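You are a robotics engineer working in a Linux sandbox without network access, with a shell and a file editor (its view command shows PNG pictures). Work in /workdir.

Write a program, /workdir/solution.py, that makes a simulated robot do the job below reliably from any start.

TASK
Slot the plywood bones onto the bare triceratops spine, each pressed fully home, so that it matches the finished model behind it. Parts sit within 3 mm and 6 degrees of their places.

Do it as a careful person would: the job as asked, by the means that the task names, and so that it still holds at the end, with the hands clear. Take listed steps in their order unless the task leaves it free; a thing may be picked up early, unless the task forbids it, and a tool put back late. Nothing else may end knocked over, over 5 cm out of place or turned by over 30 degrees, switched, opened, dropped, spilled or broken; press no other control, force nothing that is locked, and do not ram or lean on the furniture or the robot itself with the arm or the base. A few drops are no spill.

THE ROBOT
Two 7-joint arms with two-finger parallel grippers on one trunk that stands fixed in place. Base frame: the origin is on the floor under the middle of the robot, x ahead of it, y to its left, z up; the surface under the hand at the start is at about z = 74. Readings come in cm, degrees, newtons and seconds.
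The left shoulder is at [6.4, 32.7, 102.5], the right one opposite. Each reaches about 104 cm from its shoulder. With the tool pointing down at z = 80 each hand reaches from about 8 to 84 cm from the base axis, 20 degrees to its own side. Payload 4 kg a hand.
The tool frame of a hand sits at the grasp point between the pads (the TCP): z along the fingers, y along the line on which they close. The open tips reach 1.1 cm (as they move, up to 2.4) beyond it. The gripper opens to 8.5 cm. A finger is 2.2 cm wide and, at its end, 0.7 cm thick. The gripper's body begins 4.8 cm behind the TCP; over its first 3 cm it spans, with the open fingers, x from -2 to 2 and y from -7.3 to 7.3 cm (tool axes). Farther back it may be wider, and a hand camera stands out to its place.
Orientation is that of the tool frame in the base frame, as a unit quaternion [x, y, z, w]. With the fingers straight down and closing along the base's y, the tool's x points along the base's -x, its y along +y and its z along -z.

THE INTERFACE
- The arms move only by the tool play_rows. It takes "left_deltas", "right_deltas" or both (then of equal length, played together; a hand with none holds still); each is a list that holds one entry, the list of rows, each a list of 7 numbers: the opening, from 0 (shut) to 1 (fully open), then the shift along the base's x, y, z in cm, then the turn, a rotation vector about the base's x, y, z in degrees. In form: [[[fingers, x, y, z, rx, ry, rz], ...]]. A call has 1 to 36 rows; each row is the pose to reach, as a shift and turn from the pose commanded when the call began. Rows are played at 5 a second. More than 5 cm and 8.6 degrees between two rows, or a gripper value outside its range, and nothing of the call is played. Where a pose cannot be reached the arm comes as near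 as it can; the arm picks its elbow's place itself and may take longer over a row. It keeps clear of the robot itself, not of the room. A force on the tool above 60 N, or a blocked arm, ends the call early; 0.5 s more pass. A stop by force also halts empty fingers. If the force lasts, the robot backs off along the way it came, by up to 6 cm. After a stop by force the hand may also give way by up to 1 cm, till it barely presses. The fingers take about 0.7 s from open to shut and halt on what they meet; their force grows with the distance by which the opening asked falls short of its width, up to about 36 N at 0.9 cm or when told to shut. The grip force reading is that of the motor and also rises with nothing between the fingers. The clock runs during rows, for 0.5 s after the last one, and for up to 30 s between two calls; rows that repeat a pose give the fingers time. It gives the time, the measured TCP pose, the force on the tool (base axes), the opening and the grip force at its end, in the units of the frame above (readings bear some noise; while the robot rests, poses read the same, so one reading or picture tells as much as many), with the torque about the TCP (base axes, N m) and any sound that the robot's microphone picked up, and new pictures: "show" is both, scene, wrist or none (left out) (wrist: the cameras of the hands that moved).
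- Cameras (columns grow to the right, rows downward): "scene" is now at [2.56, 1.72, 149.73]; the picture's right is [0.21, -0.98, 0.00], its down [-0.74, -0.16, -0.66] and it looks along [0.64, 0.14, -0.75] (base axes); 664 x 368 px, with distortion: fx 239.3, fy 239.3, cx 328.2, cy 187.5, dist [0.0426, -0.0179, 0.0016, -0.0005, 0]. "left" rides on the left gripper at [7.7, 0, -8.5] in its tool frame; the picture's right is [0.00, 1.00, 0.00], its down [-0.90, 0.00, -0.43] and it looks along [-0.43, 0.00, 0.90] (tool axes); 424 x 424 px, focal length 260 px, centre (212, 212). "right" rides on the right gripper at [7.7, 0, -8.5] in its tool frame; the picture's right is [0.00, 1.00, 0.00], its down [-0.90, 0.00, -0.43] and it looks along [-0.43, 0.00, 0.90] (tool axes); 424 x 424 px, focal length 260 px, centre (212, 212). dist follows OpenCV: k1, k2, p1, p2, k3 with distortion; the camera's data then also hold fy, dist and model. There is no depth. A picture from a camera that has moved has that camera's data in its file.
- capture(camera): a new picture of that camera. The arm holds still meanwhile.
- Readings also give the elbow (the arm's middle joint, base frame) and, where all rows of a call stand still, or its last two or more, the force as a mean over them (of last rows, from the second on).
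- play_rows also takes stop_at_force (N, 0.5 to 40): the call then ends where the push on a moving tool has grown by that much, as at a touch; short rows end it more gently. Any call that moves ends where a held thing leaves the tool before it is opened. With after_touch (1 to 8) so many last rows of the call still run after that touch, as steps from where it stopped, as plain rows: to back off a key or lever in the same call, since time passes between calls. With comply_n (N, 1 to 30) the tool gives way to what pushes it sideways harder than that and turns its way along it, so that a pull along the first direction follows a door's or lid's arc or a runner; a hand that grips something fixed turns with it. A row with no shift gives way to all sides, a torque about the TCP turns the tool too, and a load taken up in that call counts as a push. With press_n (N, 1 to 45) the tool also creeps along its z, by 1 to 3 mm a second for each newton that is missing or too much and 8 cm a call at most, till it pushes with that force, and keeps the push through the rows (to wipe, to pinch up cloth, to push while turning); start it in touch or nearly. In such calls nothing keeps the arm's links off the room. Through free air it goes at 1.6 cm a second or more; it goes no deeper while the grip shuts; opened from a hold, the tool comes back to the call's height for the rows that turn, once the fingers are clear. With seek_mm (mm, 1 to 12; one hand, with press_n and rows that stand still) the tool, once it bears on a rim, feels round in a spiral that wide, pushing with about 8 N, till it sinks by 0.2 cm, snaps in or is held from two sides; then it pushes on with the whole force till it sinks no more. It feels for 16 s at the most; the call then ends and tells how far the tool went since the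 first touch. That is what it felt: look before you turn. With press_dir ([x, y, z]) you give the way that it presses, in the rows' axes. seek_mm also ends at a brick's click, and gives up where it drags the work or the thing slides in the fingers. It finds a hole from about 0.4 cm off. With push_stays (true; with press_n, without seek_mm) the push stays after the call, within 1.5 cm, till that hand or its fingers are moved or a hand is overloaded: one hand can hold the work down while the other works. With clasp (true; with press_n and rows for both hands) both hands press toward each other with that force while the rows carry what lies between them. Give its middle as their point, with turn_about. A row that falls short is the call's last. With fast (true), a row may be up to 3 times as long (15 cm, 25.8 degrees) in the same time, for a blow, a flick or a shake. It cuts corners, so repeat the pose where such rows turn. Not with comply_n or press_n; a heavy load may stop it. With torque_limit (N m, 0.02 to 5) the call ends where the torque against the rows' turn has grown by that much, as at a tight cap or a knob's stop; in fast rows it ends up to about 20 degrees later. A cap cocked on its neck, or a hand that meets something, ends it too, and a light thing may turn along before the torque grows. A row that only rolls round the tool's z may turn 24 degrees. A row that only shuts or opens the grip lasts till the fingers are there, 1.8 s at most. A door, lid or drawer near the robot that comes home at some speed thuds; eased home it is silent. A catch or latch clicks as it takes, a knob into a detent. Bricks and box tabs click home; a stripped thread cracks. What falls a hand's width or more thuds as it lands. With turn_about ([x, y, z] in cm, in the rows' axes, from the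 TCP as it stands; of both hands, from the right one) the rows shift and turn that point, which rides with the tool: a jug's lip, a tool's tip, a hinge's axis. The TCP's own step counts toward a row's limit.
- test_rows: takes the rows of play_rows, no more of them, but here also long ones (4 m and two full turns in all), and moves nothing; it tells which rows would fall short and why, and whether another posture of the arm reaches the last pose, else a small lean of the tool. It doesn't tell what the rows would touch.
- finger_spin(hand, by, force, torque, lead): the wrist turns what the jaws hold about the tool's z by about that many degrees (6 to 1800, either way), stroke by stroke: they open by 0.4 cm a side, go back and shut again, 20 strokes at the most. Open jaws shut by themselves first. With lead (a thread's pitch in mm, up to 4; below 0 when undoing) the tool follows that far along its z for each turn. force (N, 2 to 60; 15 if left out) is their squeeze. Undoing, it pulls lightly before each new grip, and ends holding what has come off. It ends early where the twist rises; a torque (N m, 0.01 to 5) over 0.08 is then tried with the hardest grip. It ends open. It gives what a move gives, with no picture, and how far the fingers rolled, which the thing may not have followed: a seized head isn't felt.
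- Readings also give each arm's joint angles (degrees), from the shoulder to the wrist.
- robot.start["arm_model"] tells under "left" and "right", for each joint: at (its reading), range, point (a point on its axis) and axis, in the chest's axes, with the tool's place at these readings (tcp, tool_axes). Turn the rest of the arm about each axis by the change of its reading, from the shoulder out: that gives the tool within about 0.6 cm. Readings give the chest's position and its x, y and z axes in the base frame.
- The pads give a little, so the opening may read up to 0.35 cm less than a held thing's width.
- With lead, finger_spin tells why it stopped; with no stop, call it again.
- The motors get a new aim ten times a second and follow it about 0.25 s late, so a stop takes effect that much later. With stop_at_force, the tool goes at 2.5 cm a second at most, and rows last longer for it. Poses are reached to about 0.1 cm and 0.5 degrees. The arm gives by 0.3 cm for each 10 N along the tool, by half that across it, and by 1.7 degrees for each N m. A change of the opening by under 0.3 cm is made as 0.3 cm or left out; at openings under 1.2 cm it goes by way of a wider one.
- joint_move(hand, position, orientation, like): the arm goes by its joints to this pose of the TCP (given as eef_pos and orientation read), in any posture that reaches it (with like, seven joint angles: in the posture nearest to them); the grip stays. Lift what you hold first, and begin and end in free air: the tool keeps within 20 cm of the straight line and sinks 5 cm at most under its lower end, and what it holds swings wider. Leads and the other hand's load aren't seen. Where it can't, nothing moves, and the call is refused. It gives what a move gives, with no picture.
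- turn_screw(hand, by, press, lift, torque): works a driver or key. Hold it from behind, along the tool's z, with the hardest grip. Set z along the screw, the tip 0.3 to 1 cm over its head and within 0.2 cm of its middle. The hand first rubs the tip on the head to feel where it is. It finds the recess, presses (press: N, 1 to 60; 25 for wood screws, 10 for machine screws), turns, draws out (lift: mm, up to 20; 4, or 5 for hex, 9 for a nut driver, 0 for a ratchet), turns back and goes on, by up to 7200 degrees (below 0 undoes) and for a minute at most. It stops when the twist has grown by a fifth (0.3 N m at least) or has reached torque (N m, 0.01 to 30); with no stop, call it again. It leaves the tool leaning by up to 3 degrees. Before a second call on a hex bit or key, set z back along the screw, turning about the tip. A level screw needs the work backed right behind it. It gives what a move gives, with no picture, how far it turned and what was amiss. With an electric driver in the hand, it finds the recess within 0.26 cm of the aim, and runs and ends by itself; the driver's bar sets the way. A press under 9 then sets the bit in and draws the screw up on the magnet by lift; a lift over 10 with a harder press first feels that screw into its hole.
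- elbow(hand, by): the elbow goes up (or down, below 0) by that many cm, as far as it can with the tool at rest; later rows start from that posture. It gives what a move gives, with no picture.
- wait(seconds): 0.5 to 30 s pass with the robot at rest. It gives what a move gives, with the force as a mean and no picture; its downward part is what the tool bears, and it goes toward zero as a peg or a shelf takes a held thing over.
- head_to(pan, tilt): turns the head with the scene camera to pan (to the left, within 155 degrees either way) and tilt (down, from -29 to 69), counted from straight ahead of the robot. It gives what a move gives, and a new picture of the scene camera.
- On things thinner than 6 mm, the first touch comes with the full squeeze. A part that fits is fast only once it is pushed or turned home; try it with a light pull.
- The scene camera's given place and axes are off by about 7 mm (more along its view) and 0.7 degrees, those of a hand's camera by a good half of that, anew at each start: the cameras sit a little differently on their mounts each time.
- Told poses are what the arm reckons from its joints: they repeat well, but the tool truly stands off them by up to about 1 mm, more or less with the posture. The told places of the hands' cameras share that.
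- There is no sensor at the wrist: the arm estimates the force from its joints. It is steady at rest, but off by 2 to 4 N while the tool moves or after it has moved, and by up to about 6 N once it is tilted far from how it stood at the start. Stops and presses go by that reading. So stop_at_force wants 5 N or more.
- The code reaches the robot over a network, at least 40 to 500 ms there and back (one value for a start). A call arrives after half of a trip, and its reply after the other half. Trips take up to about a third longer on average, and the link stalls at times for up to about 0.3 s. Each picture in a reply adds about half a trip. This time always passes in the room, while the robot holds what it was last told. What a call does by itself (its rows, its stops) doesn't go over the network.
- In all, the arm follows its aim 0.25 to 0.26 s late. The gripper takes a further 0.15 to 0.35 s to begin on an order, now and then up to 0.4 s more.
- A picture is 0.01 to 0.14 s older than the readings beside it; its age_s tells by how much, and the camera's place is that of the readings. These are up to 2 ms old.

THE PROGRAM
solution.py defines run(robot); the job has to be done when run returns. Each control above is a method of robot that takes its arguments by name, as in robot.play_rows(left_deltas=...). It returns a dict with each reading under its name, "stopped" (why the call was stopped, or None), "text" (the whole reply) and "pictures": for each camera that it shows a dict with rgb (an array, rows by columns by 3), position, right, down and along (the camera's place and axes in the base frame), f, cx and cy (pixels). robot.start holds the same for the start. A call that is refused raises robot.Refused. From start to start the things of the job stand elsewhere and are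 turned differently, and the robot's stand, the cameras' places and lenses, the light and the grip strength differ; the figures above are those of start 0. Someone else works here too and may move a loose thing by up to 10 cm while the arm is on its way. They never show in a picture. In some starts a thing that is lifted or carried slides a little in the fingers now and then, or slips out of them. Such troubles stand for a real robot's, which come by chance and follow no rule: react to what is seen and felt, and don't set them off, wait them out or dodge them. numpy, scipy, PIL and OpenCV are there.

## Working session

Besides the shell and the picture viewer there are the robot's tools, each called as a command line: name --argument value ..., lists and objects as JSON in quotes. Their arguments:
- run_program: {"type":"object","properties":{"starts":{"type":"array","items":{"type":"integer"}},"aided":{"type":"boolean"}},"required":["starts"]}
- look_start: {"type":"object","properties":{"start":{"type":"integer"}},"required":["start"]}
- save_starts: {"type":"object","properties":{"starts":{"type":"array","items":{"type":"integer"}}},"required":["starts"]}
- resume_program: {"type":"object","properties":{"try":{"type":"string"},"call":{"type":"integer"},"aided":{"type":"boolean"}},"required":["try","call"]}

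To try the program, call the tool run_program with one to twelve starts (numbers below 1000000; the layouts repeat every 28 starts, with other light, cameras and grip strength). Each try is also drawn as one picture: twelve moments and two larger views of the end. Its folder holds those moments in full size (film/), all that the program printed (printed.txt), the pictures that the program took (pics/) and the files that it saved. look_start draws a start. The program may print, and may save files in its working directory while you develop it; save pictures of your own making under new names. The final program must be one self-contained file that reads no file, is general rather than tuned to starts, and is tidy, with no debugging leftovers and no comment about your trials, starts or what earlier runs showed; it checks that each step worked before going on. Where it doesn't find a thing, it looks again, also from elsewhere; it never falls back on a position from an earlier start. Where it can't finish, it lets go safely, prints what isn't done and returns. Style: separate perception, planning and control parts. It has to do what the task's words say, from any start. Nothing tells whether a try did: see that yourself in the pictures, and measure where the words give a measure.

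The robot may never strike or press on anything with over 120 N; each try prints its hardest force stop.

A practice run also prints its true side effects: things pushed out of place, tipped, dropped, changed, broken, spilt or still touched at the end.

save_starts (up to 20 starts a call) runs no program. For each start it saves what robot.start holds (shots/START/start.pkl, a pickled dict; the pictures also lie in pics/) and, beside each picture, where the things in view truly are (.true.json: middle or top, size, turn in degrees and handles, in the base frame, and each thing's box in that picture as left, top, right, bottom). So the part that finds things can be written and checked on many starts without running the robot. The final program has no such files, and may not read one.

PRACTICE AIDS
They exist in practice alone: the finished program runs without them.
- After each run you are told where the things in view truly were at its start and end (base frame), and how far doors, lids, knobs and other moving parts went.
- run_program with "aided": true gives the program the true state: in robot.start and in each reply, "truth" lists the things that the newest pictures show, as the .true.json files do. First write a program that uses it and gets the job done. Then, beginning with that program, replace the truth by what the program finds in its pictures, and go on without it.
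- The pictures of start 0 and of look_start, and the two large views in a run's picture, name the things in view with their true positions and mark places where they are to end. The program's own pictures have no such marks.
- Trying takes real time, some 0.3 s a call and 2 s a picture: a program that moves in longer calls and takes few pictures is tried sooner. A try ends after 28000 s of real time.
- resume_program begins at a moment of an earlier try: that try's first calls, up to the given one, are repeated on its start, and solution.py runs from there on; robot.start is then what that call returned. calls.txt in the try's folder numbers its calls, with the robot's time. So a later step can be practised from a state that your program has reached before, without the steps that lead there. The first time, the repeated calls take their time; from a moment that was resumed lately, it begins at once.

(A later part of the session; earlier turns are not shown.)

View /workdir/v/show1.png

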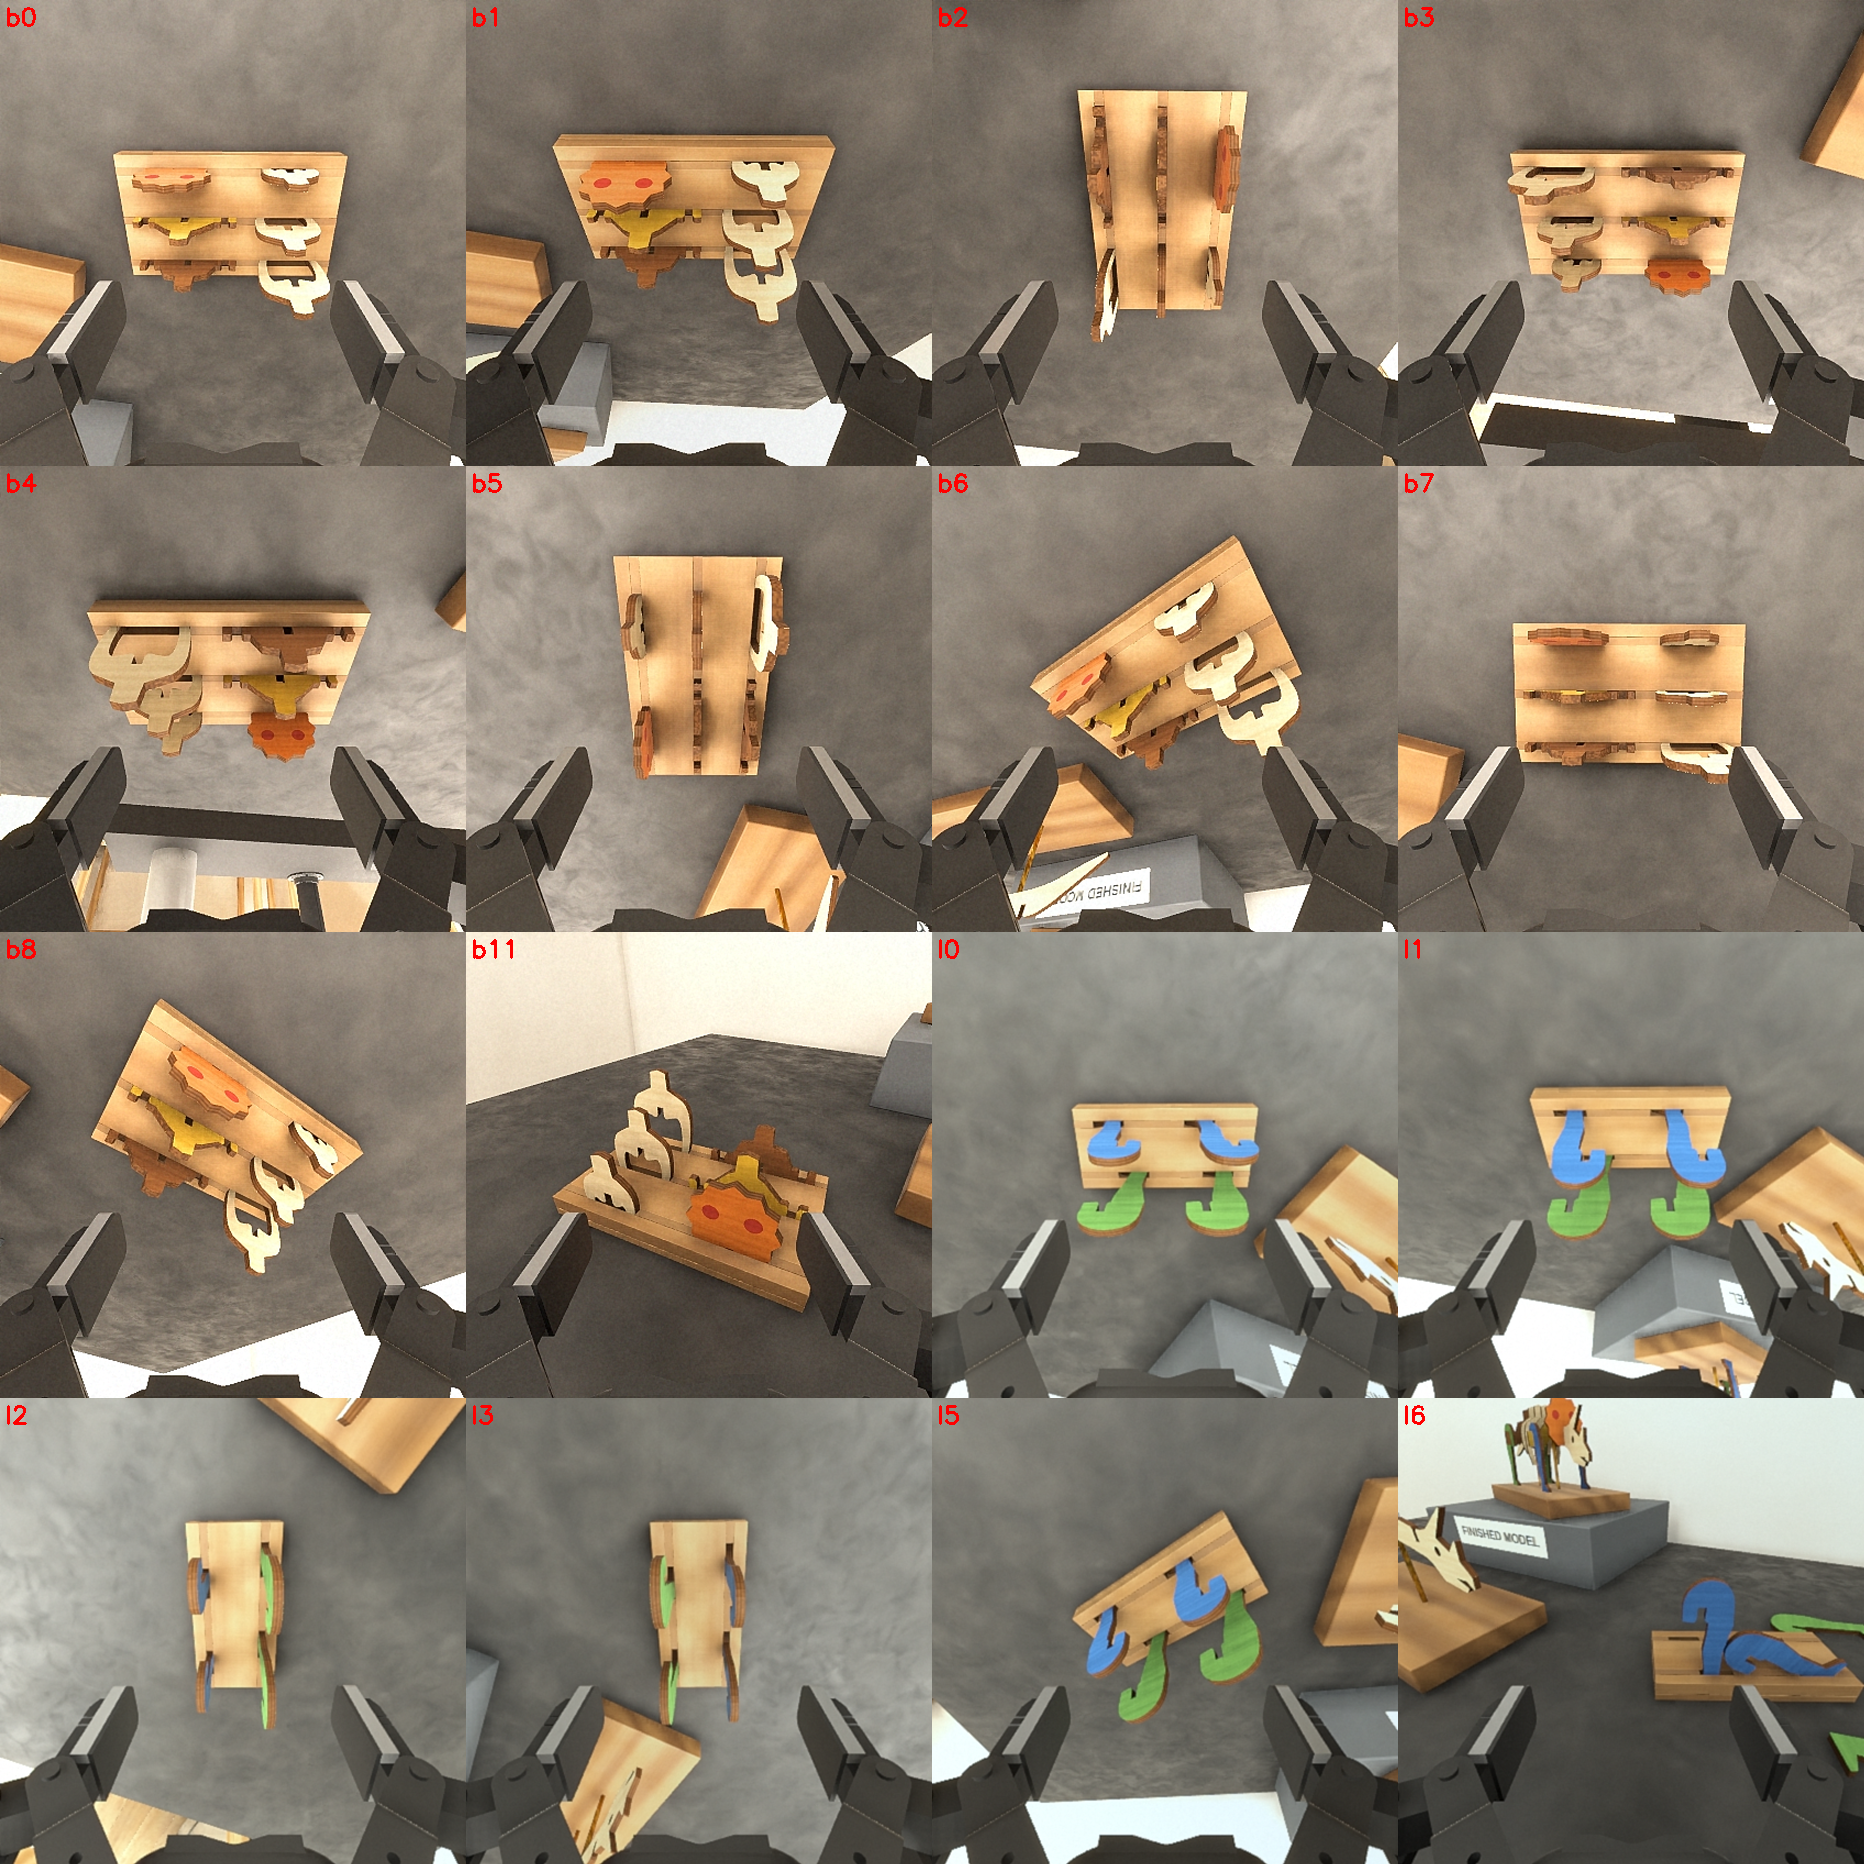

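View /workdir/v/show.png

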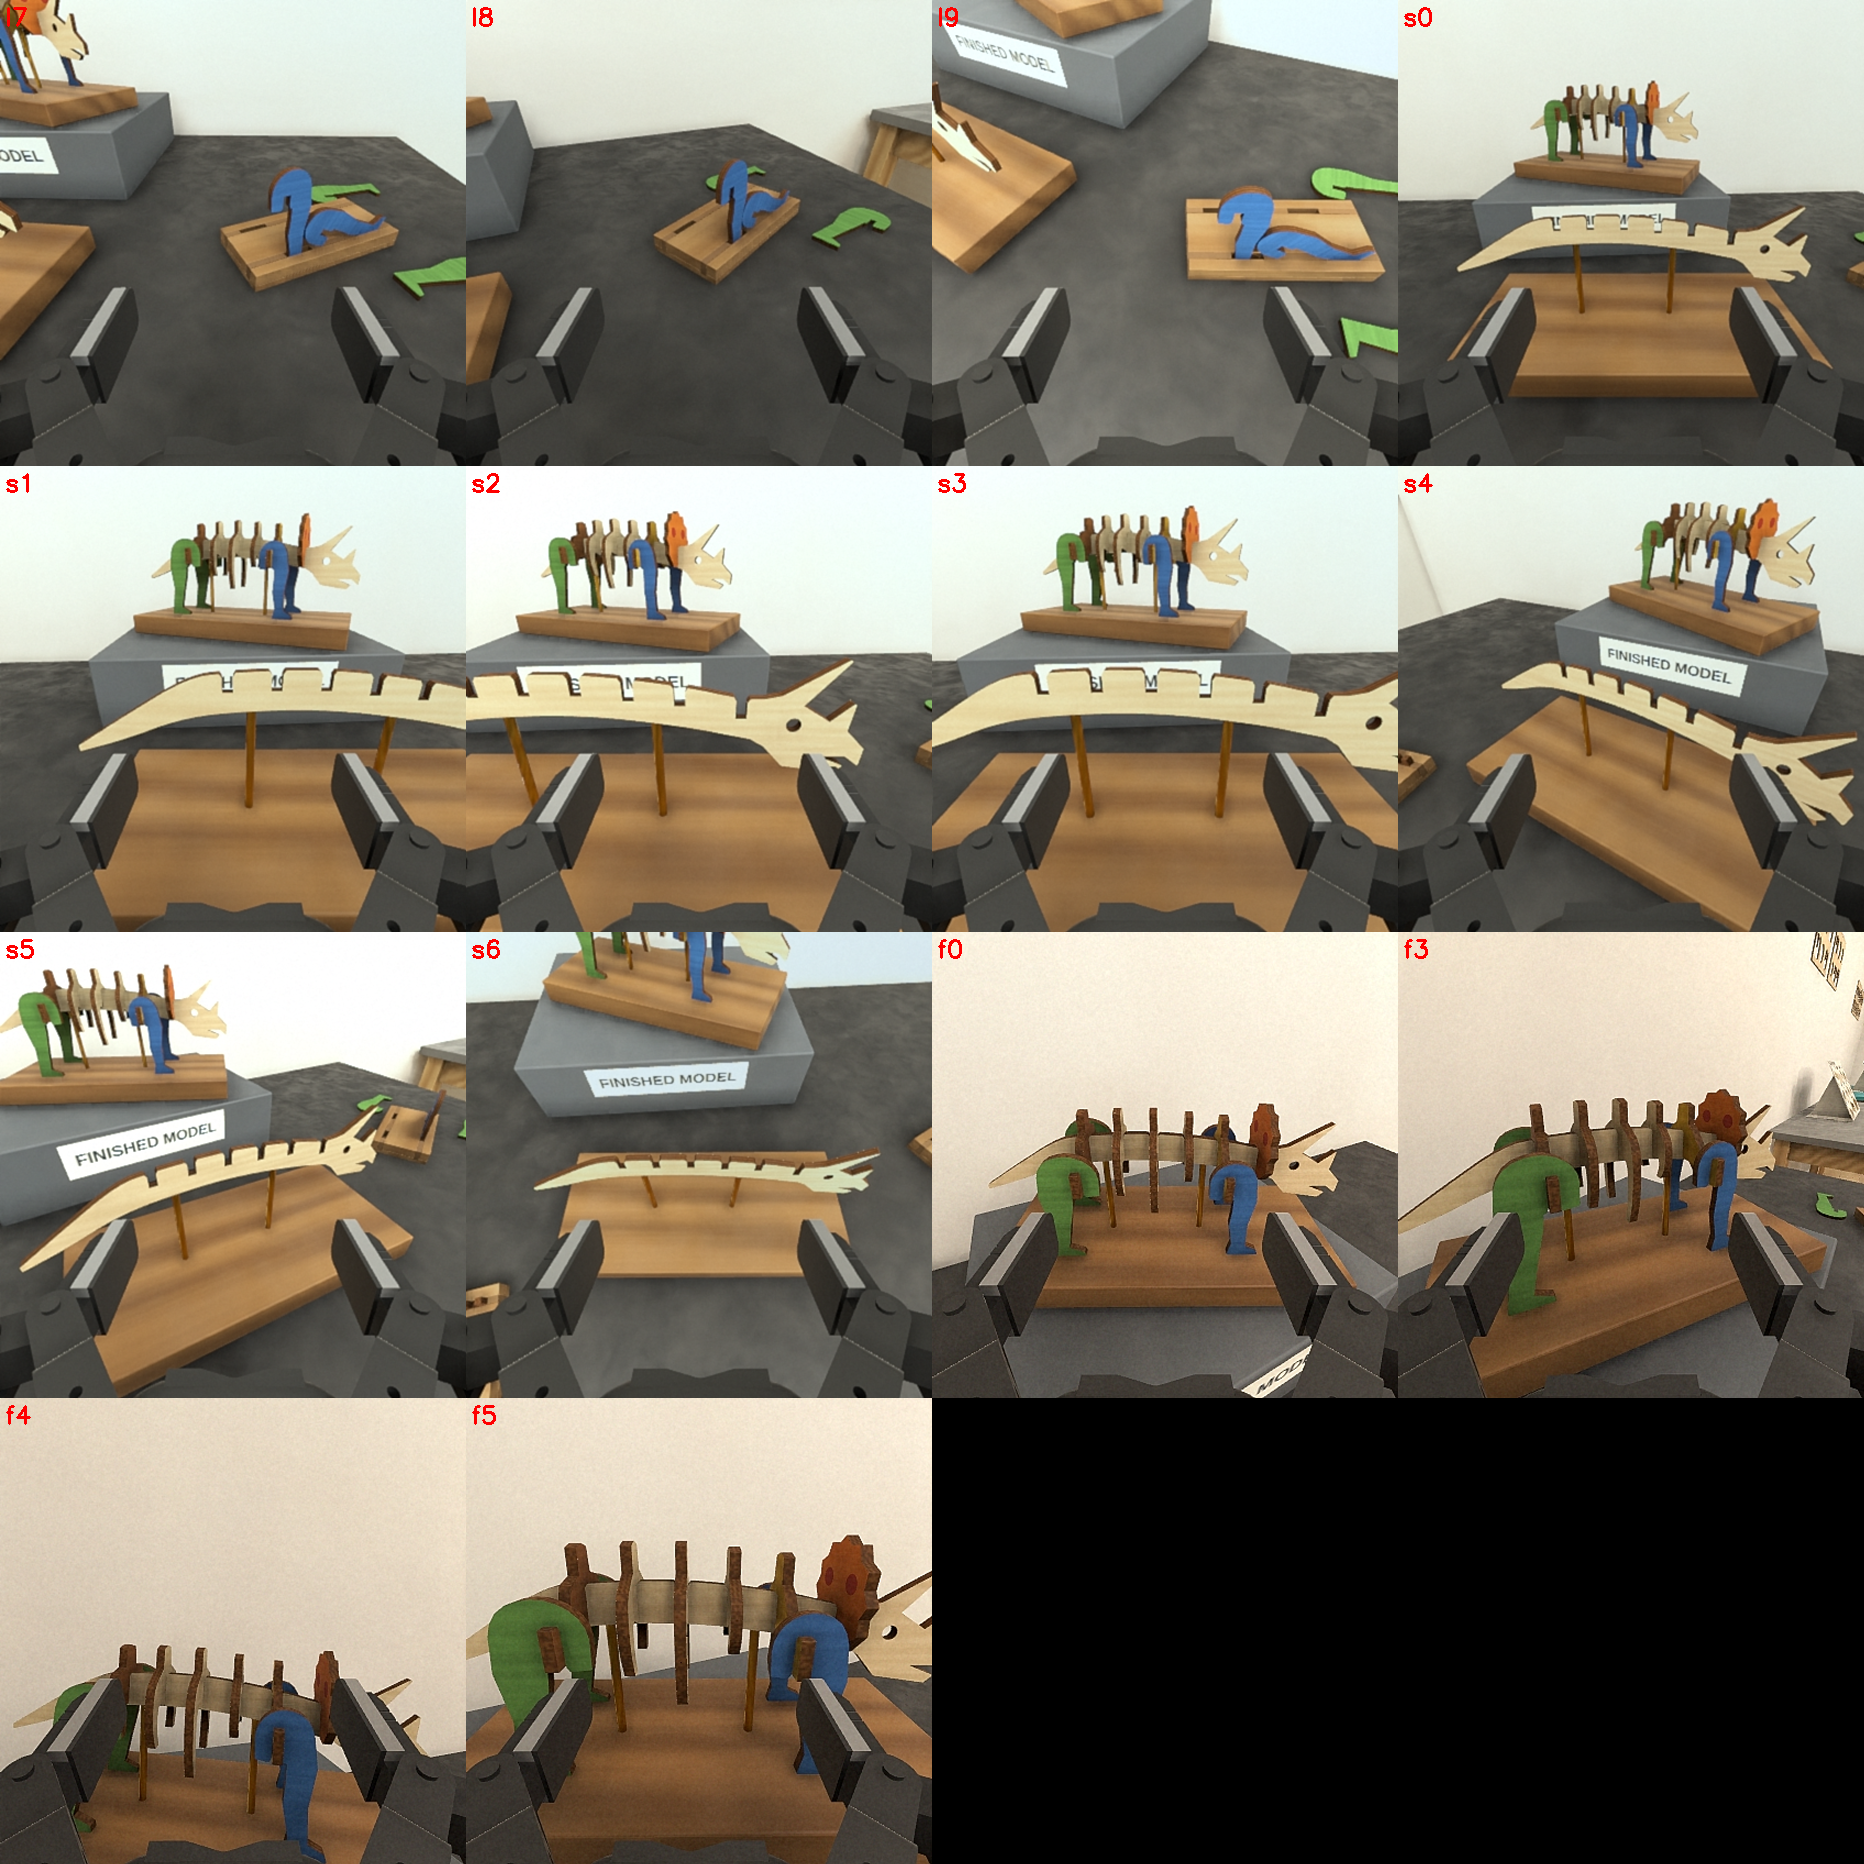

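```bash
cd /workdir; python3 - <<'E'
import pickle,numpy as np
from scipy.spatial.transform import Rotation as Rot
for s in range(28):
    d=pickle.load(open(f'shots/{s}/start.pkl','rb'))
    o=[]
    for h in ('left','right'):
        p=d['pictures'][h];R=Rot.from_quat(d[h+'_orientation']).as_matrix()
        o.append((round(p['f'],1),p['cx'],p['cy'],'dist' in p,p['rgb'].shape[:2],np.round(R.T@(p['position']-d[h+'_eef_pos']),2).tolist(),np.round(R.T@p['along'],3).tolist(),np.round(d[h+'_joint angles']).astype(int).tolist()))
    p=d['pictures']['scene']
    print(s,o[0],o[1][0],o[1][-3:],p['f'],d['chest position'])
E
```

```text
0 (260.5, 212.0, 212.0, False, (424, 424), [7.76, 0.01, -8.47], [-0.431, 0.0, 0.902], [126, -42, 76, 91, 41, 99, 134]) 260.5 ([7.73, -0.03, -8.42], [-0.431, 0.0, 0.902], [5, 19, -33, 78, 10, 86, 143]) 239.3 [-0.02, 0.02, 102.47]
1 (260.5, 212.0, 212.0, False, (424, 424), [7.78, 0.01, -8.44], [-0.431, -0.001, 0.903], [-5, 20, -42, 88, 13, 78, 142]) 260.5 ([7.77, -0.06, -8.45], [-0.431, 0.0, 0.902], [-28, 24, 27, 79, -11, 80, -125]) 242.1 [0.01, -0.02, 102.47]
2 (260.5, 212.0, 212.0, False, (424, 424), [7.76, 0.0, -8.5], [-0.431, -0.002, 0.902], [-8, 19, -26, 85, 8, 78, 161]) 260.5 ([7.74, -0.04, -8.43], [-0.431, -0.003, 0.902], [-10, 33, -48, 83, 24, 75, 141]) 235.6 [-0.02, -0.0, 102.49]
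3 (260.5, 212.0, 212.0, False, (424, 424), [7.63, -0.04, -8.46], [-0.43, 0.0, 0.903], [6, 21, -32, 86, 11, 77, 141]) 260.5 ([7.56, 0.0, -8.41], [-0.429, 0.001, 0.903], [-33, 33, -70, 90, 32, 80, 140]) 245.0 [0.01, -0.0, 102.49]
4 (260.5, 212.0, 212.0, False, (424, 424), [7.77, 0.07, -8.48], [-0.43, -0.0, 0.903], [-7, 21, -45, 87, 15, 78, 140]) 260.5 ([7.78, -0.05, -8.46], [-0.43, -0.0, 0.903], [-44, 29, -80, 83, 29, 91, 146]) 241.9 [0.01, -0.01, 102.47]
5 (260.5, 212.0, 212.0, False, (424, 424), [7.61, 0.01, -8.5], [-0.431, -0.0, 0.902], [13, 17, 35, 93, -10, 72, -156]) 260.5 ([7.63, 0.1, -8.43], [-0.43, -0.001, 0.903], [45, 21, -1, 85, 0, 74, 134]) 245.0 [-0.01, -0.0, 102.48]
6 (260.5, 212.0, 212.0, False, (424, 424), [7.77, 0.03, -8.51], [-0.429, -0.002, 0.903], [-33, 31, -66, 91, 29, 78, 144]) 260.5 ([7.78, -0.09, -8.4], [-0.43, -0.001, 0.903], [6, 20, -33, 77, 10, 86, 142]) 238.7 [0.02, -0.0, 102.47]
7 (260.5, 212.0, 212.0, False, (424, 424), [7.58, 0.1, -8.46], [-0.429, 0.0, 0.903], [-31, 44, -75, 84, 42, 84, 136]) 260.5 ([7.66, 0.09, -8.41], [-0.43, 0.0, 0.903], [-35, 24, 11, 84, -5, 73, -134]) 260.8 [0.0, 0.01, 102.5]
8 (260.5, 212.0, 212.0, False, (424, 424), [7.64, -0.06, -8.45], [-0.43, -0.001, 0.903], [-15, 28, -48, 81, 21, 80, 146]) 260.5 ([7.61, 0.01, -8.42], [-0.43, -0.001, 0.903], [-3, 33, -41, 78, 21, 77, 142]) 302.1 [0.0, -0.0, 102.47]
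9 (260.5, 212.0, 212.0, False, (424, 424), [7.63, 0.09, -8.5], [-0.431, -0.001, 0.902], [2, 11, -23, 86, 4, 84, 154]) 260.5 ([7.65, 0.04, -8.46], [-0.431, 0.0, 0.903], [12, 19, -25, 76, 8, 86, 144]) 250.0 [-0.0, 0.0, 102.47]
10 (260.5, 212.0, 212.0, False, (424, 424), [7.76, -0.05, -8.47], [-0.43, 0.0, 0.903], [-28, 26, -60, 80, 22, 86, 150]) 260.5 ([7.71, -0.05, -8.42], [-0.429, 0.001, 0.903], [5, 19, -32, 79, 10, 85, 144]) 283.0 [0.02, 0.02, 102.48]
11 (260.5, 212.0, 212.0, False, (424, 424), [7.77, -0.01, -8.46], [-0.43, -0.0, 0.903], [18, 25, 50, 84, -19, 80, -147]) 260.5 ([7.75, -0.1, -8.44], [-0.43, 0.0, 0.903], [22, 23, -18, 72, 7, 86, 141]) 251.1 [0.01, -0.0, 102.49]
12 (260.5, 212.0, 212.0, False, (424, 424), [7.63, 0.07, -8.48], [-0.432, -0.001, 0.902], [-18, 24, -45, 79, 16, 84, 153]) 260.5 ([7.69, 0.1, -8.44], [-0.431, -0.001, 0.902], [-4, 18, -41, 83, 12, 84, 144]) 236.5 [0.02, 0.01, 102.48]
13 (260.5, 212.0, 212.0, False, (424, 424), [7.77, -0.04, -8.45], [-0.43, -0.0, 0.903], [-2, 20, -21, 80, 7, 82, 161]) 260.5 ([7.72, -0.05, -8.41], [-0.431, -0.0, 0.902], [-14, 32, -50, 82, 24, 77, 142]) 235.4 [-0.01, -0.0, 102.48]
14 (260.5, 212.0, 212.0, False, (424, 424), [7.62, 0.03, -8.48], [-0.429, 0.0, 0.903], [-8, 30, -43, 80, 20, 78, 145]) 260.5 ([7.66, 0.1, -8.42], [-0.428, 0.0, 0.904], [-4, 32, -41, 79, 21, 76, 142]) 265.5 [0.01, -0.01, 102.48]
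15 (260.5, 212.0, 212.0, False, (424, 424), [7.67, 0.14, -8.47], [-0.431, -0.001, 0.902], [-1, 16, -33, 85, 9, 81, 147]) 260.5 ([7.73, 0.09, -8.42], [-0.43, -0.001, 0.903], [-14, 29, -50, 77, 22, 84, 145]) 299.8 [-0.01, -0.0, 102.47]
16 (260.5, 212.0, 212.0, False, (424, 424), [7.73, 0.08, -8.49], [-0.43, -0.001, 0.903], [-19, 24, 26, 78, -10, 81, -135]) 260.5 ([7.73, 0.0, -8.44], [-0.431, 0.0, 0.902], [-47, 36, -87, 90, 36, 88, 139]) 281.2 [-0.0, 0.01, 102.47]
17 (260.5, 212.0, 212.0, False, (424, 424), [7.76, -0.07, -8.46], [-0.431, -0.0, 0.903], [-7, 26, -38, 78, 16, 81, 150]) 260.5 ([7.67, -0.07, -8.43], [-0.431, -0.001, 0.902], [3, 18, -33, 80, 10, 85, 144]) 249.4 [-0.01, 0.01, 102.48]
18 (260.5, 212.0, 212.0, False, (424, 424), [7.57, 0.05, -8.49], [-0.43, -0.001, 0.903], [20, 23, -20, 74, 8, 85, 141]) 260.5 ([7.67, 0.06, -8.41], [-0.43, -0.0, 0.903], [-53, 36, -92, 92, 36, 90, 140]) 262.5 [-0.01, -0.0, 102.5]
19 (260.5, 212.0, 212.0, False, (424, 424), [7.61, 0.07, -8.46], [-0.428, 0.001, 0.904], [-34, 44, -72, 81, 42, 84, 144]) 260.5 ([7.72, 0.07, -8.41], [-0.429, 0.002, 0.903], [1, 32, -36, 73, 18, 81, 144]) 276.4 [0.01, -0.01, 102.46]
20 (260.5, 212.0, 212.0, False, (424, 424), [7.7, 0.12, -8.49], [-0.43, -0.001, 0.903], [-4, 9, -28, 89, 4, 83, 157]) 260.5 ([7.75, 0.04, -8.47], [-0.43, -0.001, 0.903], [-32, 24, 12, 83, -5, 73, -135]) 293.3 [-0.0, 0.01, 102.48]
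21 (260.5, 212.0, 212.0, False, (424, 424), [7.7, 0.07, -8.46], [-0.428, 0.002, 0.904], [-32, 39, -74, 80, 38, 88, 141]) 260.5 ([7.71, 0.03, -8.41], [-0.427, 0.002, 0.904], [-12, 17, -46, 89, 13, 79, 144]) 303.0 [-0.0, -0.01, 102.49]
22 (260.5, 212.0, 212.0, False, (424, 424), [7.63, -0.02, -8.47], [-0.432, 0.001, 0.902], [36, 26, 73, 88, -24, 85, -142]) 260.5 ([7.61, 0.05, -8.42], [-0.431, 0.001, 0.902], [38, 16, -5, 82, 2, 82, 136]) 275.2 [-0.02, -0.01, 102.49]
23 (260.5, 212.0, 212.0, False, (424, 424), [7.59, 0.0, -8.5], [-0.43, -0.001, 0.903], [-50, 24, -2, 81, 1, 75, -132]) 260.5 ([7.63, 0.03, -8.43], [-0.429, -0.0, 0.903], [-2, 33, -41, 78, 22, 76, 141]) 244.4 [0.01, -0.0, 102.48]
24 (260.5, 212.0, 212.0, False, (424, 424), [7.59, -0.09, -8.35], [-0.43, 0.002, 0.903], [-5, 32, -41, 81, 21, 75, 143]) 260.5 ([7.54, -0.09, -8.27], [-0.43, 0.002, 0.903], [-26, 32, -68, 79, 30, 88, 140]) 245.0 [0.01, 0.01, 102.48]
25 (260.5, 212.0, 212.0, False, (424, 424), [7.73, -0.04, -8.48], [-0.431, -0.001, 0.902], [7, 20, -30, 83, 10, 80, 143]) 260.5 ([7.7, -0.07, -8.45], [-0.43, 0.0, 0.903], [-42, 40, -85, 93, 40, 84, 134]) 275.1 [0.0, 0.01, 102.48]
26 (260.5, 212.0, 212.0, False, (424, 424), [7.66, 0.09, -8.48], [-0.43, 0.001, 0.903], [-8, 18, -24, 87, 8, 77, 164]) 260.5 ([7.74, 0.12, -8.39], [-0.429, 0.0, 0.903], [-3, 32, -40, 78, 20, 77, 143]) 237.4 [0.01, -0.0, 102.48]
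27 (260.5, 212.0, 212.0, False, (424, 424), [7.74, -0.04, -8.48], [-0.429, -0.0, 0.903], [-46, 30, -83, 84, 30, 91, 145]) 260.5 ([7.69, -0.07, -8.43], [-0.43, 0.0, 0.903], [-7, 19, -44, 85, 13, 81, 142]) 244.3 [0.0, -0.0, 102.49]
```

```bash
cd /workdir; python3 - <<'E'
import pickle,numpy as np
from scipy.spatial.transform import Rotation as Rot
S=pickle.load(open('runs/005_start9/shots.pkl','rb'))
for s in S:
    p=s['pic'];R=s['R'];Rc=np.array([p['right'],p['down'],p['along']]).T
    print(s['tag'],s['hand'],np.round(R.T@(p['position']-s['p']),2),np.round(Rot.from_matrix(R.T@Rc).as_euler('xyz',degrees=True),2),p['age_s'], np.round(p['position']-s['p']-R@[7.68,0,-8.45],2))
E
```

```text
b0 left [ 7.62  0.07 -8.48] [-2.565e+01  3.000e-02  9.002e+01] 0.024 [0.05 0.08 0.03]
b1 left [ 7.61  0.06 -8.45] [-25.5   -0.09  89.97] 0.045 [0.06 0.07 0.03]
b2 left [ 7.62 -0.06 -8.45] [-2.546e+01 -9.000e-02  9.006e+01] 0.037 [ 0.05  0.07 -0.  ]
b3 left [ 7.73 -0.03 -8.48] [-2.542e+01  3.000e-02  9.007e+01] 0.041 [0.05 0.04 0.03]
b4 left [ 7.68 -0.02 -8.46] [-2.544e+01  1.000e-02  8.998e+01] 0.044 [0.   0.03 0.01]
b5 left [ 7.73  0.04 -8.48] [-2.552e+01  7.000e-02  9.001e+01] 0.029 [0.03 0.06 0.03]
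b6 left [ 7.63  0.08 -8.48] [-2.550e+01  7.000e-02  9.009e+01] 0.019 [0.07 0.06 0.04]
b7 left [ 7.61  0.04 -8.48] [-2.558e+01  2.000e-02  9.008e+01] 0.039 [0.07 0.05 0.01]
b8 left [ 7.62  0.01 -8.46] [-2.554e+01 -2.000e-02  9.001e+01] 0.035 [0.03 0.05 0.02]
b11 left [ 7.73 -0.06 -8.37] [-2.548e+01  8.000e-02  8.992e+01] 0.029 [0.03 0.1  0.04]
l0 right [ 7.64  0.05 -8.43] [-2.555e+01 -2.000e-02  8.998e+01] 0.02 [ 0.01  0.06 -0.02]
l1 right [ 7.62  0.05 -8.43] [-2.553e+01 -5.000e-02  9.004e+01] 0.031 [0.04 0.07 0.  ]
l2 right [ 7.74  0.04 -8.41] [-2.555e+01  2.000e-02  9.004e+01] 0.023 [ 0.    0.07 -0.04]
l3 right [ 7.59 -0.1  -8.41] [-2.542e+01 -7.000e-02  9.000e+01] 0.024 [ 0.04  0.13 -0.04]
l5 right [ 7.68  0.05 -8.39] [-2.559e+01 -1.000e-02  8.993e+01] 0.036 [ 0.02  0.05 -0.05]
l6 right [ 7.71 -0.07 -8.42] [-2.539e+01 -3.000e-02  9.004e+01] 0.034 [-0.    0.08  0.02]
l7 right [ 7.66 -0.08 -8.42] [-2.549e+01  6.000e-02  8.993e+01] 0.027 [ 0.02  0.09 -0.03]
l8 right [ 7.64 -0.06 -8.5 ] [-2.541e+01  7.000e-02  8.997e+01] 0.022 [-0.03  0.07 -0.03]
l9 right [ 7.68 -0.07 -8.41] [-25.47   0.14  90.05] 0.028 [-0.01  0.08 -0.02]
s0 right [ 7.65 -0.08 -8.44] [-25.36   0.    89.99] 0.025 [ 0.02  0.08 -0.03]
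s1 right [ 7.69 -0.09 -8.46] [-2.540e+01 -5.000e-02  9.004e+01] 0.034 [-0.    0.09  0.01]
s2 right [ 7.64 -0.13 -8.46] [-2.537e+01  7.000e-02  8.994e+01] 0.026 [-0.    0.14 -0.04]
s3 right [ 7.69 -0.02 -8.47] [-25.36   0.    90.02] 0.044 [-0.01  0.02  0.01]
s4 right [ 7.66 -0.08 -8.4 ] [-2.542e+01  7.000e-02  8.998e+01] 0.032 [ 0.01  0.09 -0.03]
s5 right [ 7.64 -0.07 -8.49] [-2.538e+01  4.000e-02  9.006e+01] 0.041 [-0.    0.08 -0.03]
s6 right [ 7.69 -0.1  -8.44] [-2.546e+01  6.000e-02  9.003e+01] 0.043 [0.03 0.1  0.  ]
f0 left [ 7.71 -0.1  -8.45] [-2.547e+01 -5.000e-02  9.007e+01] 0.048 [0.05 0.09 0.03]
f3 left [ 7.69 -0.05 -8.46] [-25.45  -0.    90.09] 0.022 [0.03 0.04 0.01]
f4 left [ 7.68 -0.1  -8.36] [-25.42  -0.    90.08] 0.05 [0.12 0.07 0.03]
f5 left [ 7.67 -0.08 -8.46] [-2.543e+01  9.000e-02  9.002e+01] 0.023 [ 0.03  0.07 -0.01]
```

```bash
cd /workdir; cat > dev/vis0.py <<'E'
import numpy as np, cv2
from scipy.spatial.transform import Rotation as Rot

def pose(p=(0,0,0),R=None,yaw=0.):
    T=np.eye(4); T[:3,3]=p
    T[:3,:3]=Rot.from_euler('z',yaw,degrees=True).as_matrix() if R is None else R
    return T
def inv(T):
    return pose(-T[:3,:3].T@T[:3,3],T[:3,:3].T)
def apply(T,P): return np.asarray(P,float)@T[:3,:3].T+T[:3,3]
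def twist(d): return pose(d[:3],Rot.from_rotvec(d[3:],degrees=True).as_matrix())
def difference(A,B):
    D=inv(A)@B
    return np.r_[D[:3,3],Rot.from_matrix(D[:3,:3]).as_rotvec(degrees=True)]
class Link:
    def __init__(s,T): s.T=np.array(T,float)
def world(chain):
    T=np.eye(4)
    for l in chain: T=T@l.T
    return T
class Plate:
    def __init__(s,outline,thick,kind='ply'):
        o=np.array(outline,float)
        n=np.roll(o,-1,0)
        if np.sum(o[:,0]*n[:,1]-o[:,1]*n[:,0])<0: o=o[::-1]
        s.outline=o; s.thick=thick; s.kind=kind
        e=np.roll(o,-1,0)-o; e/=np.linalg.norm(e,axis=1)[:,None]
        s.normals=np.vstack([np.c_[e[:,1],0*e[:,0],-e[:,0]],[0,-1,0],[0,1,0]])
        s.points=np.vstack([np.c_[o[:,0],np.full(len(o),y),o[:,1]] for y in (-thick/2,thick/2)])
        N=len(o); i=np.arange(N); j=(i+1)%N
        s.quads=np.c_[i,j,j+N,i+N]
        s.anchor=np.r_[i,0,N]
def board(l,w,h): return Plate([(-l/2,0),(l/2,0),(l/2,h),(-l/2,h)],w,'board')
class View:
    def __init__(s,pic,mount):
        s.rgb=pic['rgb'].astype(np.float32); s.f=pic['f']; s.c=np.array([pic['cx'],pic['cy']])-0.5
        R=np.array([pic['right'],pic['down'],pic['along']]).T
        s.link=Link(pose(pic['position'],Rot.from_matrix(R).as_matrix()))
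        s.chain=[s.link,mount]; s.things=[]
        s.mask=np.ones(s.rgb.shape[:2],np.uint8)
    def project(s,P):
        X=apply(inv(world(s.chain)),P)
        return X[...,:2]/X[...,2:]*s.f+s.c
SS=3
def render(v):
    h,w=v.rgb.shape[:2]; H,W=h*SS,w*SS
    near=np.zeros((H,W),np.float32); label=np.zeros((H,W),np.uint8)
    C=inv(world(v.chain)); f=v.f*SS; c=(v.c+.5)*SS-.5
    for k,(sh,ch) in enumerate(v.things):
        T=C@world(ch); X=apply(T,sh.points)
        if X[:,2].min()<1: continue
        uv=X[:,:2]/X[:,2:]*f+c
        lo=np.maximum(np.floor(uv.min(0)),0).astype(int); hi=np.minimum(np.ceil(uv.max(0))+1,[W,H]).astype(int)
        if (hi<=lo).any(): continue
        n=sh.normals@T[:3,:3].T; d=(n*X[sh.anchor]).sum(1); N=len(sh.quads)
        ids=np.full((hi-lo)[::-1],N+2,np.uint8); pts=np.round((uv-lo)*16).astype(np.int32)
        dist=np.linalg.norm(X[sh.quads].mean(1),axis=1)
        for i in np.argsort(-dist):
            if d[i]<0: cv2.fillConvexPoly(ids,pts[sh.quads[i]],int(i),8,4)
        for i in (0,1):
            if d[N+i]<0: cv2.fillPoly(ids,[pts[i*N:i*N+N]],N+i,8,4)
        co=np.vstack([n/np.minimum(d,-1e-3)[:,None],[0,0,0]]).astype(np.float32)
        iz=1/X[:,2]
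        zl=np.r_[iz[sh.quads].min(1),iz.min(),iz.min(),0].astype(np.float32); zh=np.r_[iz[sh.quads].max(1),iz.max(),iz.max(),0].astype(np.float32)
        x=((np.arange(lo[0],hi[0])-c[0])/f).astype(np.float32); y=((np.arange(lo[1],hi[1])-c[1])/f).astype(np.float32)[:,None]
        def tab(a): return cv2.LUT(ids,np.resize(a,256))
        z=np.clip(tab(co[:,0])*x+tab(co[:,1])*y+tab(co[:,2]),tab(zl),tab(zh))
        sl=np.s_[lo[1]:hi[1],lo[0]:hi[0]]
        m=z>near[sl]
        cls=np.r_[np.arange(N)%4 if sh.kind=='board' else np.zeros(N,int),4,4,0]+1+5*k
        np.copyto(near[sl],z,where=m); np.copyto(label[sl],tab(cls.astype(np.uint8)),where=m)
    return label,near
def paint(v,label):
    h,w=v.rgb.shape[:2]
    out=np.zeros_like(v.rgb)
    for k in np.flatnonzero(np.bincount(label[::SS,::SS].ravel())):
        m=cv2.compare(label,int(k),cv2.CMP_EQ)
        x,y,a,b=cv2.boundingRect(m)
        x0,y0,x1,y1=max(x//SS-3,0),max(y//SS-3,0),min((x+a)//SS+4,w),min((y+b)//SS+4,h)
        cov=cv2.resize(m[y0*SS:y1*SS,x0*SS:x1*SS],(x1-x0,y1-y0),interpolation=cv2.INTER_AREA).astype(np.float32)/255
        cov=cv2.GaussianBlur(cov,(0,0),0.7)
        real=v.rgb[y0:y1,x0:x1]
        wt=cov**8*v.mask[y0:y1,x0:x1]+1e-9
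        mean=(real*wt[...,None]).sum((0,1))/wt.sum()
        num=cv2.blur(real*wt[...,None],(9,9)); den=cv2.blur(wt,(9,9))[...,None]
        out[y0:y1,x0:x1]+=cov[...,None]*(num+0.02*mean)/(den+0.02)
    return out
def match(v,reach):
    label,near=render(v)
    syn=paint(v,label)
    l=label[1::SS,1::SS]; k3=np.ones((3,3),np.uint8)
    edge=(cv2.dilate(l,k3)!=cv2.erode(l,k3))&(v.mask>0)
    gx,gy=cv2.Sobel(syn,cv2.CV_32F,1,0)/8,cv2.Sobel(syn,cv2.CV_32F,0,1)/8
    a,b,c=(gx*gx).sum(2),(gx*gy).sum(2),(gy*gy).sum(2)
    mag=np.sqrt(a+c)
    ys,xs=np.nonzero(edge&(mag>3))
    ang=.5*np.arctan2(2*b[ys,xs],(a-c)[ys,xs]); n=np.c_[np.cos(ang),np.sin(ang)].astype(np.float32)
    p=np.c_[xs,ys].astype(np.float32)
    def samp(im,t):
        q=p[:,None]+n[:,None]*np.array(t,np.float32)[None,:,None]
        return cv2.remap(im,q[...,0],q[...,1],cv2.INTER_LINEAR,borderMode=cv2.BORDER_REPLICATE)
    if len(p)==0: return None
    m3=samp(mag,[-1,0,1]); keep=(m3[:,1]>=m3[:,0])&(m3[:,1]>m3[:,2])
    p,n,xs,ys=p[keep],n[keep],xs[keep],ys[keep]
    K=2
    tpl=samp(syn,np.arange(-K,K+1)); tpl-=tpl.mean(1,keepdims=True)
    real=samp(v.rgb,np.arange(-K-reach,K+reach+1))
    win=np.lib.stride_tricks.sliding_window_view(real,2*K+1,axis=1); win=win-win.mean(-1,keepdims=True)
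    e=(tpl**2).sum((1,2))
    ssd=((win-tpl.transpose(0,2,1)[:,None])**2).sum((2,3))/(e[:,None]+30)
    i=ssd.argmin(1); r=np.arange(len(i)); ok=(i>0)&(i<2*reach); i=np.clip(i,1,2*reach-1)
    s0,s1,s2=ssd[r,i-1],ssd[r,i],ssd[r,i+1]
    off=i-reach+np.clip(.5*(s0-s2)/np.maximum(s0-2*s1+s2,1e-6),-.5,.5)
    wt=ok*np.clip(1-s1/.6,0,1)*e/(e+1500)
    o=np.arange(-4,5,2); Y=np.clip(ys[:,None,None]*SS+1+o[:,None],0,near.shape[0]-1); Xx=np.clip(xs[:,None,None]*SS+1+o,0,near.shape[1]-1)
    z=near[Y,Xx].reshape(len(p),-1); j=z.argmax(1)
    owner=(label[Y,Xx].reshape(len(p),-1)[r,j].astype(int)-1)//5
    z=1/np.maximum(z[r,j],1e-3)
    P=apply(world(v.chain),np.c_[(p-v.c)/v.f,np.ones(len(p))]*z[:,None])
    out=[]
    for k,(sh,ch) in enumerate(v.things):
        m=(owner==k)
        if m.any(): out.append((v,k,apply(inv(world(ch)),P[m]),n[m],((p+n*off[:,None])*n).sum(1)[m],wt[m]))
    v.syn=syn
    return out
def fit(views,free,reaches=(8,6,4,3,2,2),verbose=False):
    links=list(free); start={l:l.T.copy() for l in links}
    sig=np.concatenate([np.maximum(free[l],1e-4) for l in links]); col={l:6*i for i,l in enumerate(links)}
    for reach in reaches:
        M=[m for v in views for m in (match(v,reach) or [])]
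        for it in range(4):
            H=np.diag(1/sig**2); g=np.concatenate([difference(start[l],l.T) for l in links])/sig**2
            allr=[];allw=[]
            for v,k,Q,n,aim,wt in M:
                ch=v.things[k][1]; P=apply(world(ch),Q); C=world(v.chain); X=apply(inv(C),P)
                xy=X[:,:2]/X[:,2:]; r=((xy*v.f+v.c)*n).sum(1)-aim
                G=(np.c_[n,-(n*xy).sum(1)]*v.f/X[:,2:])@C[:3,:3].T
                J=np.zeros((len(r),len(sig)))
                for sign,chain in ((1,ch),(-1,v.chain)):
                    T=np.eye(4)
                    for l in chain:
                        T=T@l.T
                        if l in col: J[:,col[l]:col[l]+6]+=sign*np.c_[G@T[:3,:3],np.radians(np.cross(P-T[:3,3],G))@T[:3,:3]]
                w=wt/(1+(r/(0.25*reach))**2)**2*0.5
                H+=J.T@(J*w[:,None]); g+=J.T@(w*r); allr.append(r); allw.append(wt)
            d=-np.linalg.solve(H,g)
            for l in links: l.T=l.T@twist(d[col[l]:col[l]+6])
        if verbose:
            r=np.concatenate(allr);w=np.concatenate(allw); print(reach,len(r),(w>.2).mean().round(2),np.median(abs(r[w>.2])).round(3))
    return M
def overlay(v,sc=3):
    label,_=render(v)
    im=cv2.resize(v.rgb.astype(np.uint8)[:,:,::-1],None,fx=SS,fy=SS,interpolation=cv2.INTER_CUBIC)
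    e=(label!=np.roll(label,1,0))|(label!=np.roll(label,1,1))
    im[e]=(255,255,0)
    return im
def rectify(v,T,y,xr,zr,res=0.02):
    x=np.arange(xr[0],xr[1],res); z=np.arange(zr[1],zr[0],-res)
    P=np.stack(np.broadcast_arrays(x[None],y,z[:,None]),-1)
    uv=v.project(apply(T,P)).astype(np.float32)
    return cv2.remap(v.rgb,uv[...,0],uv[...,1],cv2.INTER_CUBIC).clip(0,255).astype(np.uint8)
def openmask():
    m=np.ones((424,424),np.uint8)
    a=np.array([(0,335),(38,318),(80,250),(108,250),(122,275),(118,305),(85,375),(112,424),(0,424)])
    cv2.fillPoly(m,[a,np.c_[423-a[:,0],a[:,1]]],0); m[390:]=0
    return m
E
cat > dev/g1.py <<'E'
import sys; sys.path.insert(0,'dev')
from vis0 import *
import pickle,time
S={s['tag']:s for s in pickle.load(open('runs/005_start9/shots.pkl','rb'))}
mL,mR=Link(np.eye(4)),Link(np.eye(4))
bh=Link(pose((57.1,30.8,74),yaw=-79)); lh=Link(pose((71,-27.9,74),yaw=-62))
def V(tags,m,things):
    o=[]
    for t in tags:
        v=View(S[t]['pic'],m); v.things=things; v.mask=openmask(); v.tag=t; o.append(v)
    return o
vb=V('b0 b1 b2 b3 b4 b5 b6 b7 b8 b11'.split(),mL,[(board(19,11.6,1.8),[bh])])
vl=V('l0 l1 l2 l3 l5'.split(),mR,[(board(16,7.8,1.8),[lh])])
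for vs,m,h in ((vb,mL,bh),(vl,mR,lh)):
    fr={m:[.4,.4,.4,.5,.5,.5],h:[.3,.3,.05,.02,.02,1]}
    for v in vs: fr[v.link]=[.03]*3+[.05]*3
    t0={v:v.link.T.copy() for v in vs}
    t=time.time(); fit(vs,fr,verbose=True); print(time.time()-t)
    print(difference(np.eye(4),m.T).round(3),difference(np.eye(4),h.T).round(3))
    for v in vs: print(v.tag,difference(t0[v],v.link.T).round(3))
cv2.imwrite('v/o.png',np.hstack([overlay(vb[1])[200:1000,200:1100],overlay(vl[1])[200:1000,200:1100]]))
pickle.dump((vb,vl,bh,lh,mL,mR),open('dev/g1.pkl','wb'))
E
python3 dev/g1.py
```

```text
8 7250 0.36 1.047
6 7335 0.37 0.46
4 7290 0.38 0.366
3 7378 0.39 0.279
2 7521 0.35 0.199
2 7634 0.36 0.202
2.8083956241607666
[-0.042 -0.079  0.058 -0.407  0.22   0.251] [ 5.7058e+01  3.0651e+01  7.4075e+01  1.0000e-03 -0.0000e+00 -7.9560e+01]
b0 [ 0.005  0.     0.007 -0.     0.008 -0.001]
b1 [ 0.009  0.019  0.    -0.022  0.013 -0.002]
b2 [-0.001  0.015  0.004 -0.019 -0.    -0.   ]
b3 [ 0.001 -0.001 -0.001  0.001  0.     0.004]
b4 [-0.    -0.048 -0.015  0.052 -0.001  0.002]
b5 [-0.014  0.002 -0.001 -0.002 -0.016 -0.005]
b6 [-0.001  0.039  0.005 -0.048 -0.002 -0.001]
b7 [-0.013 -0.028  0.016  0.034 -0.018 -0.   ]
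b8 [ 0.022 -0.02  -0.009  0.023  0.027  0.004]
b11 [-0.008  0.021 -0.006 -0.023 -0.009  0.002]
8 2751 0.62 0.525
6 2796 0.73 0.578
4 2808 0.73 0.422
3 2706 0.64 0.341
2 2681 0.54 0.356
2 2748 0.5 0.203
1.256101131439209
[ 0.305  0.148 -0.223  0.617 -0.479 -0.23 ] [ 7.0869e+01 -2.7842e+01  7.3989e+01  1.0000e-03  0.0000e+00 -6.1557e+01]
l0 [-0.018 -0.009 -0.002  0.011 -0.023 -0.01 ]
l1 [-0.025 -0.    -0.002  0.    -0.033 -0.006]
l2 [-0.014 -0.007 -0.002  0.01  -0.018 -0.003]
l3 [ 0.012  0.002  0.002 -0.001  0.014  0.004]
l5 [ 0.047  0.014  0.002 -0.014  0.055  0.011]
```

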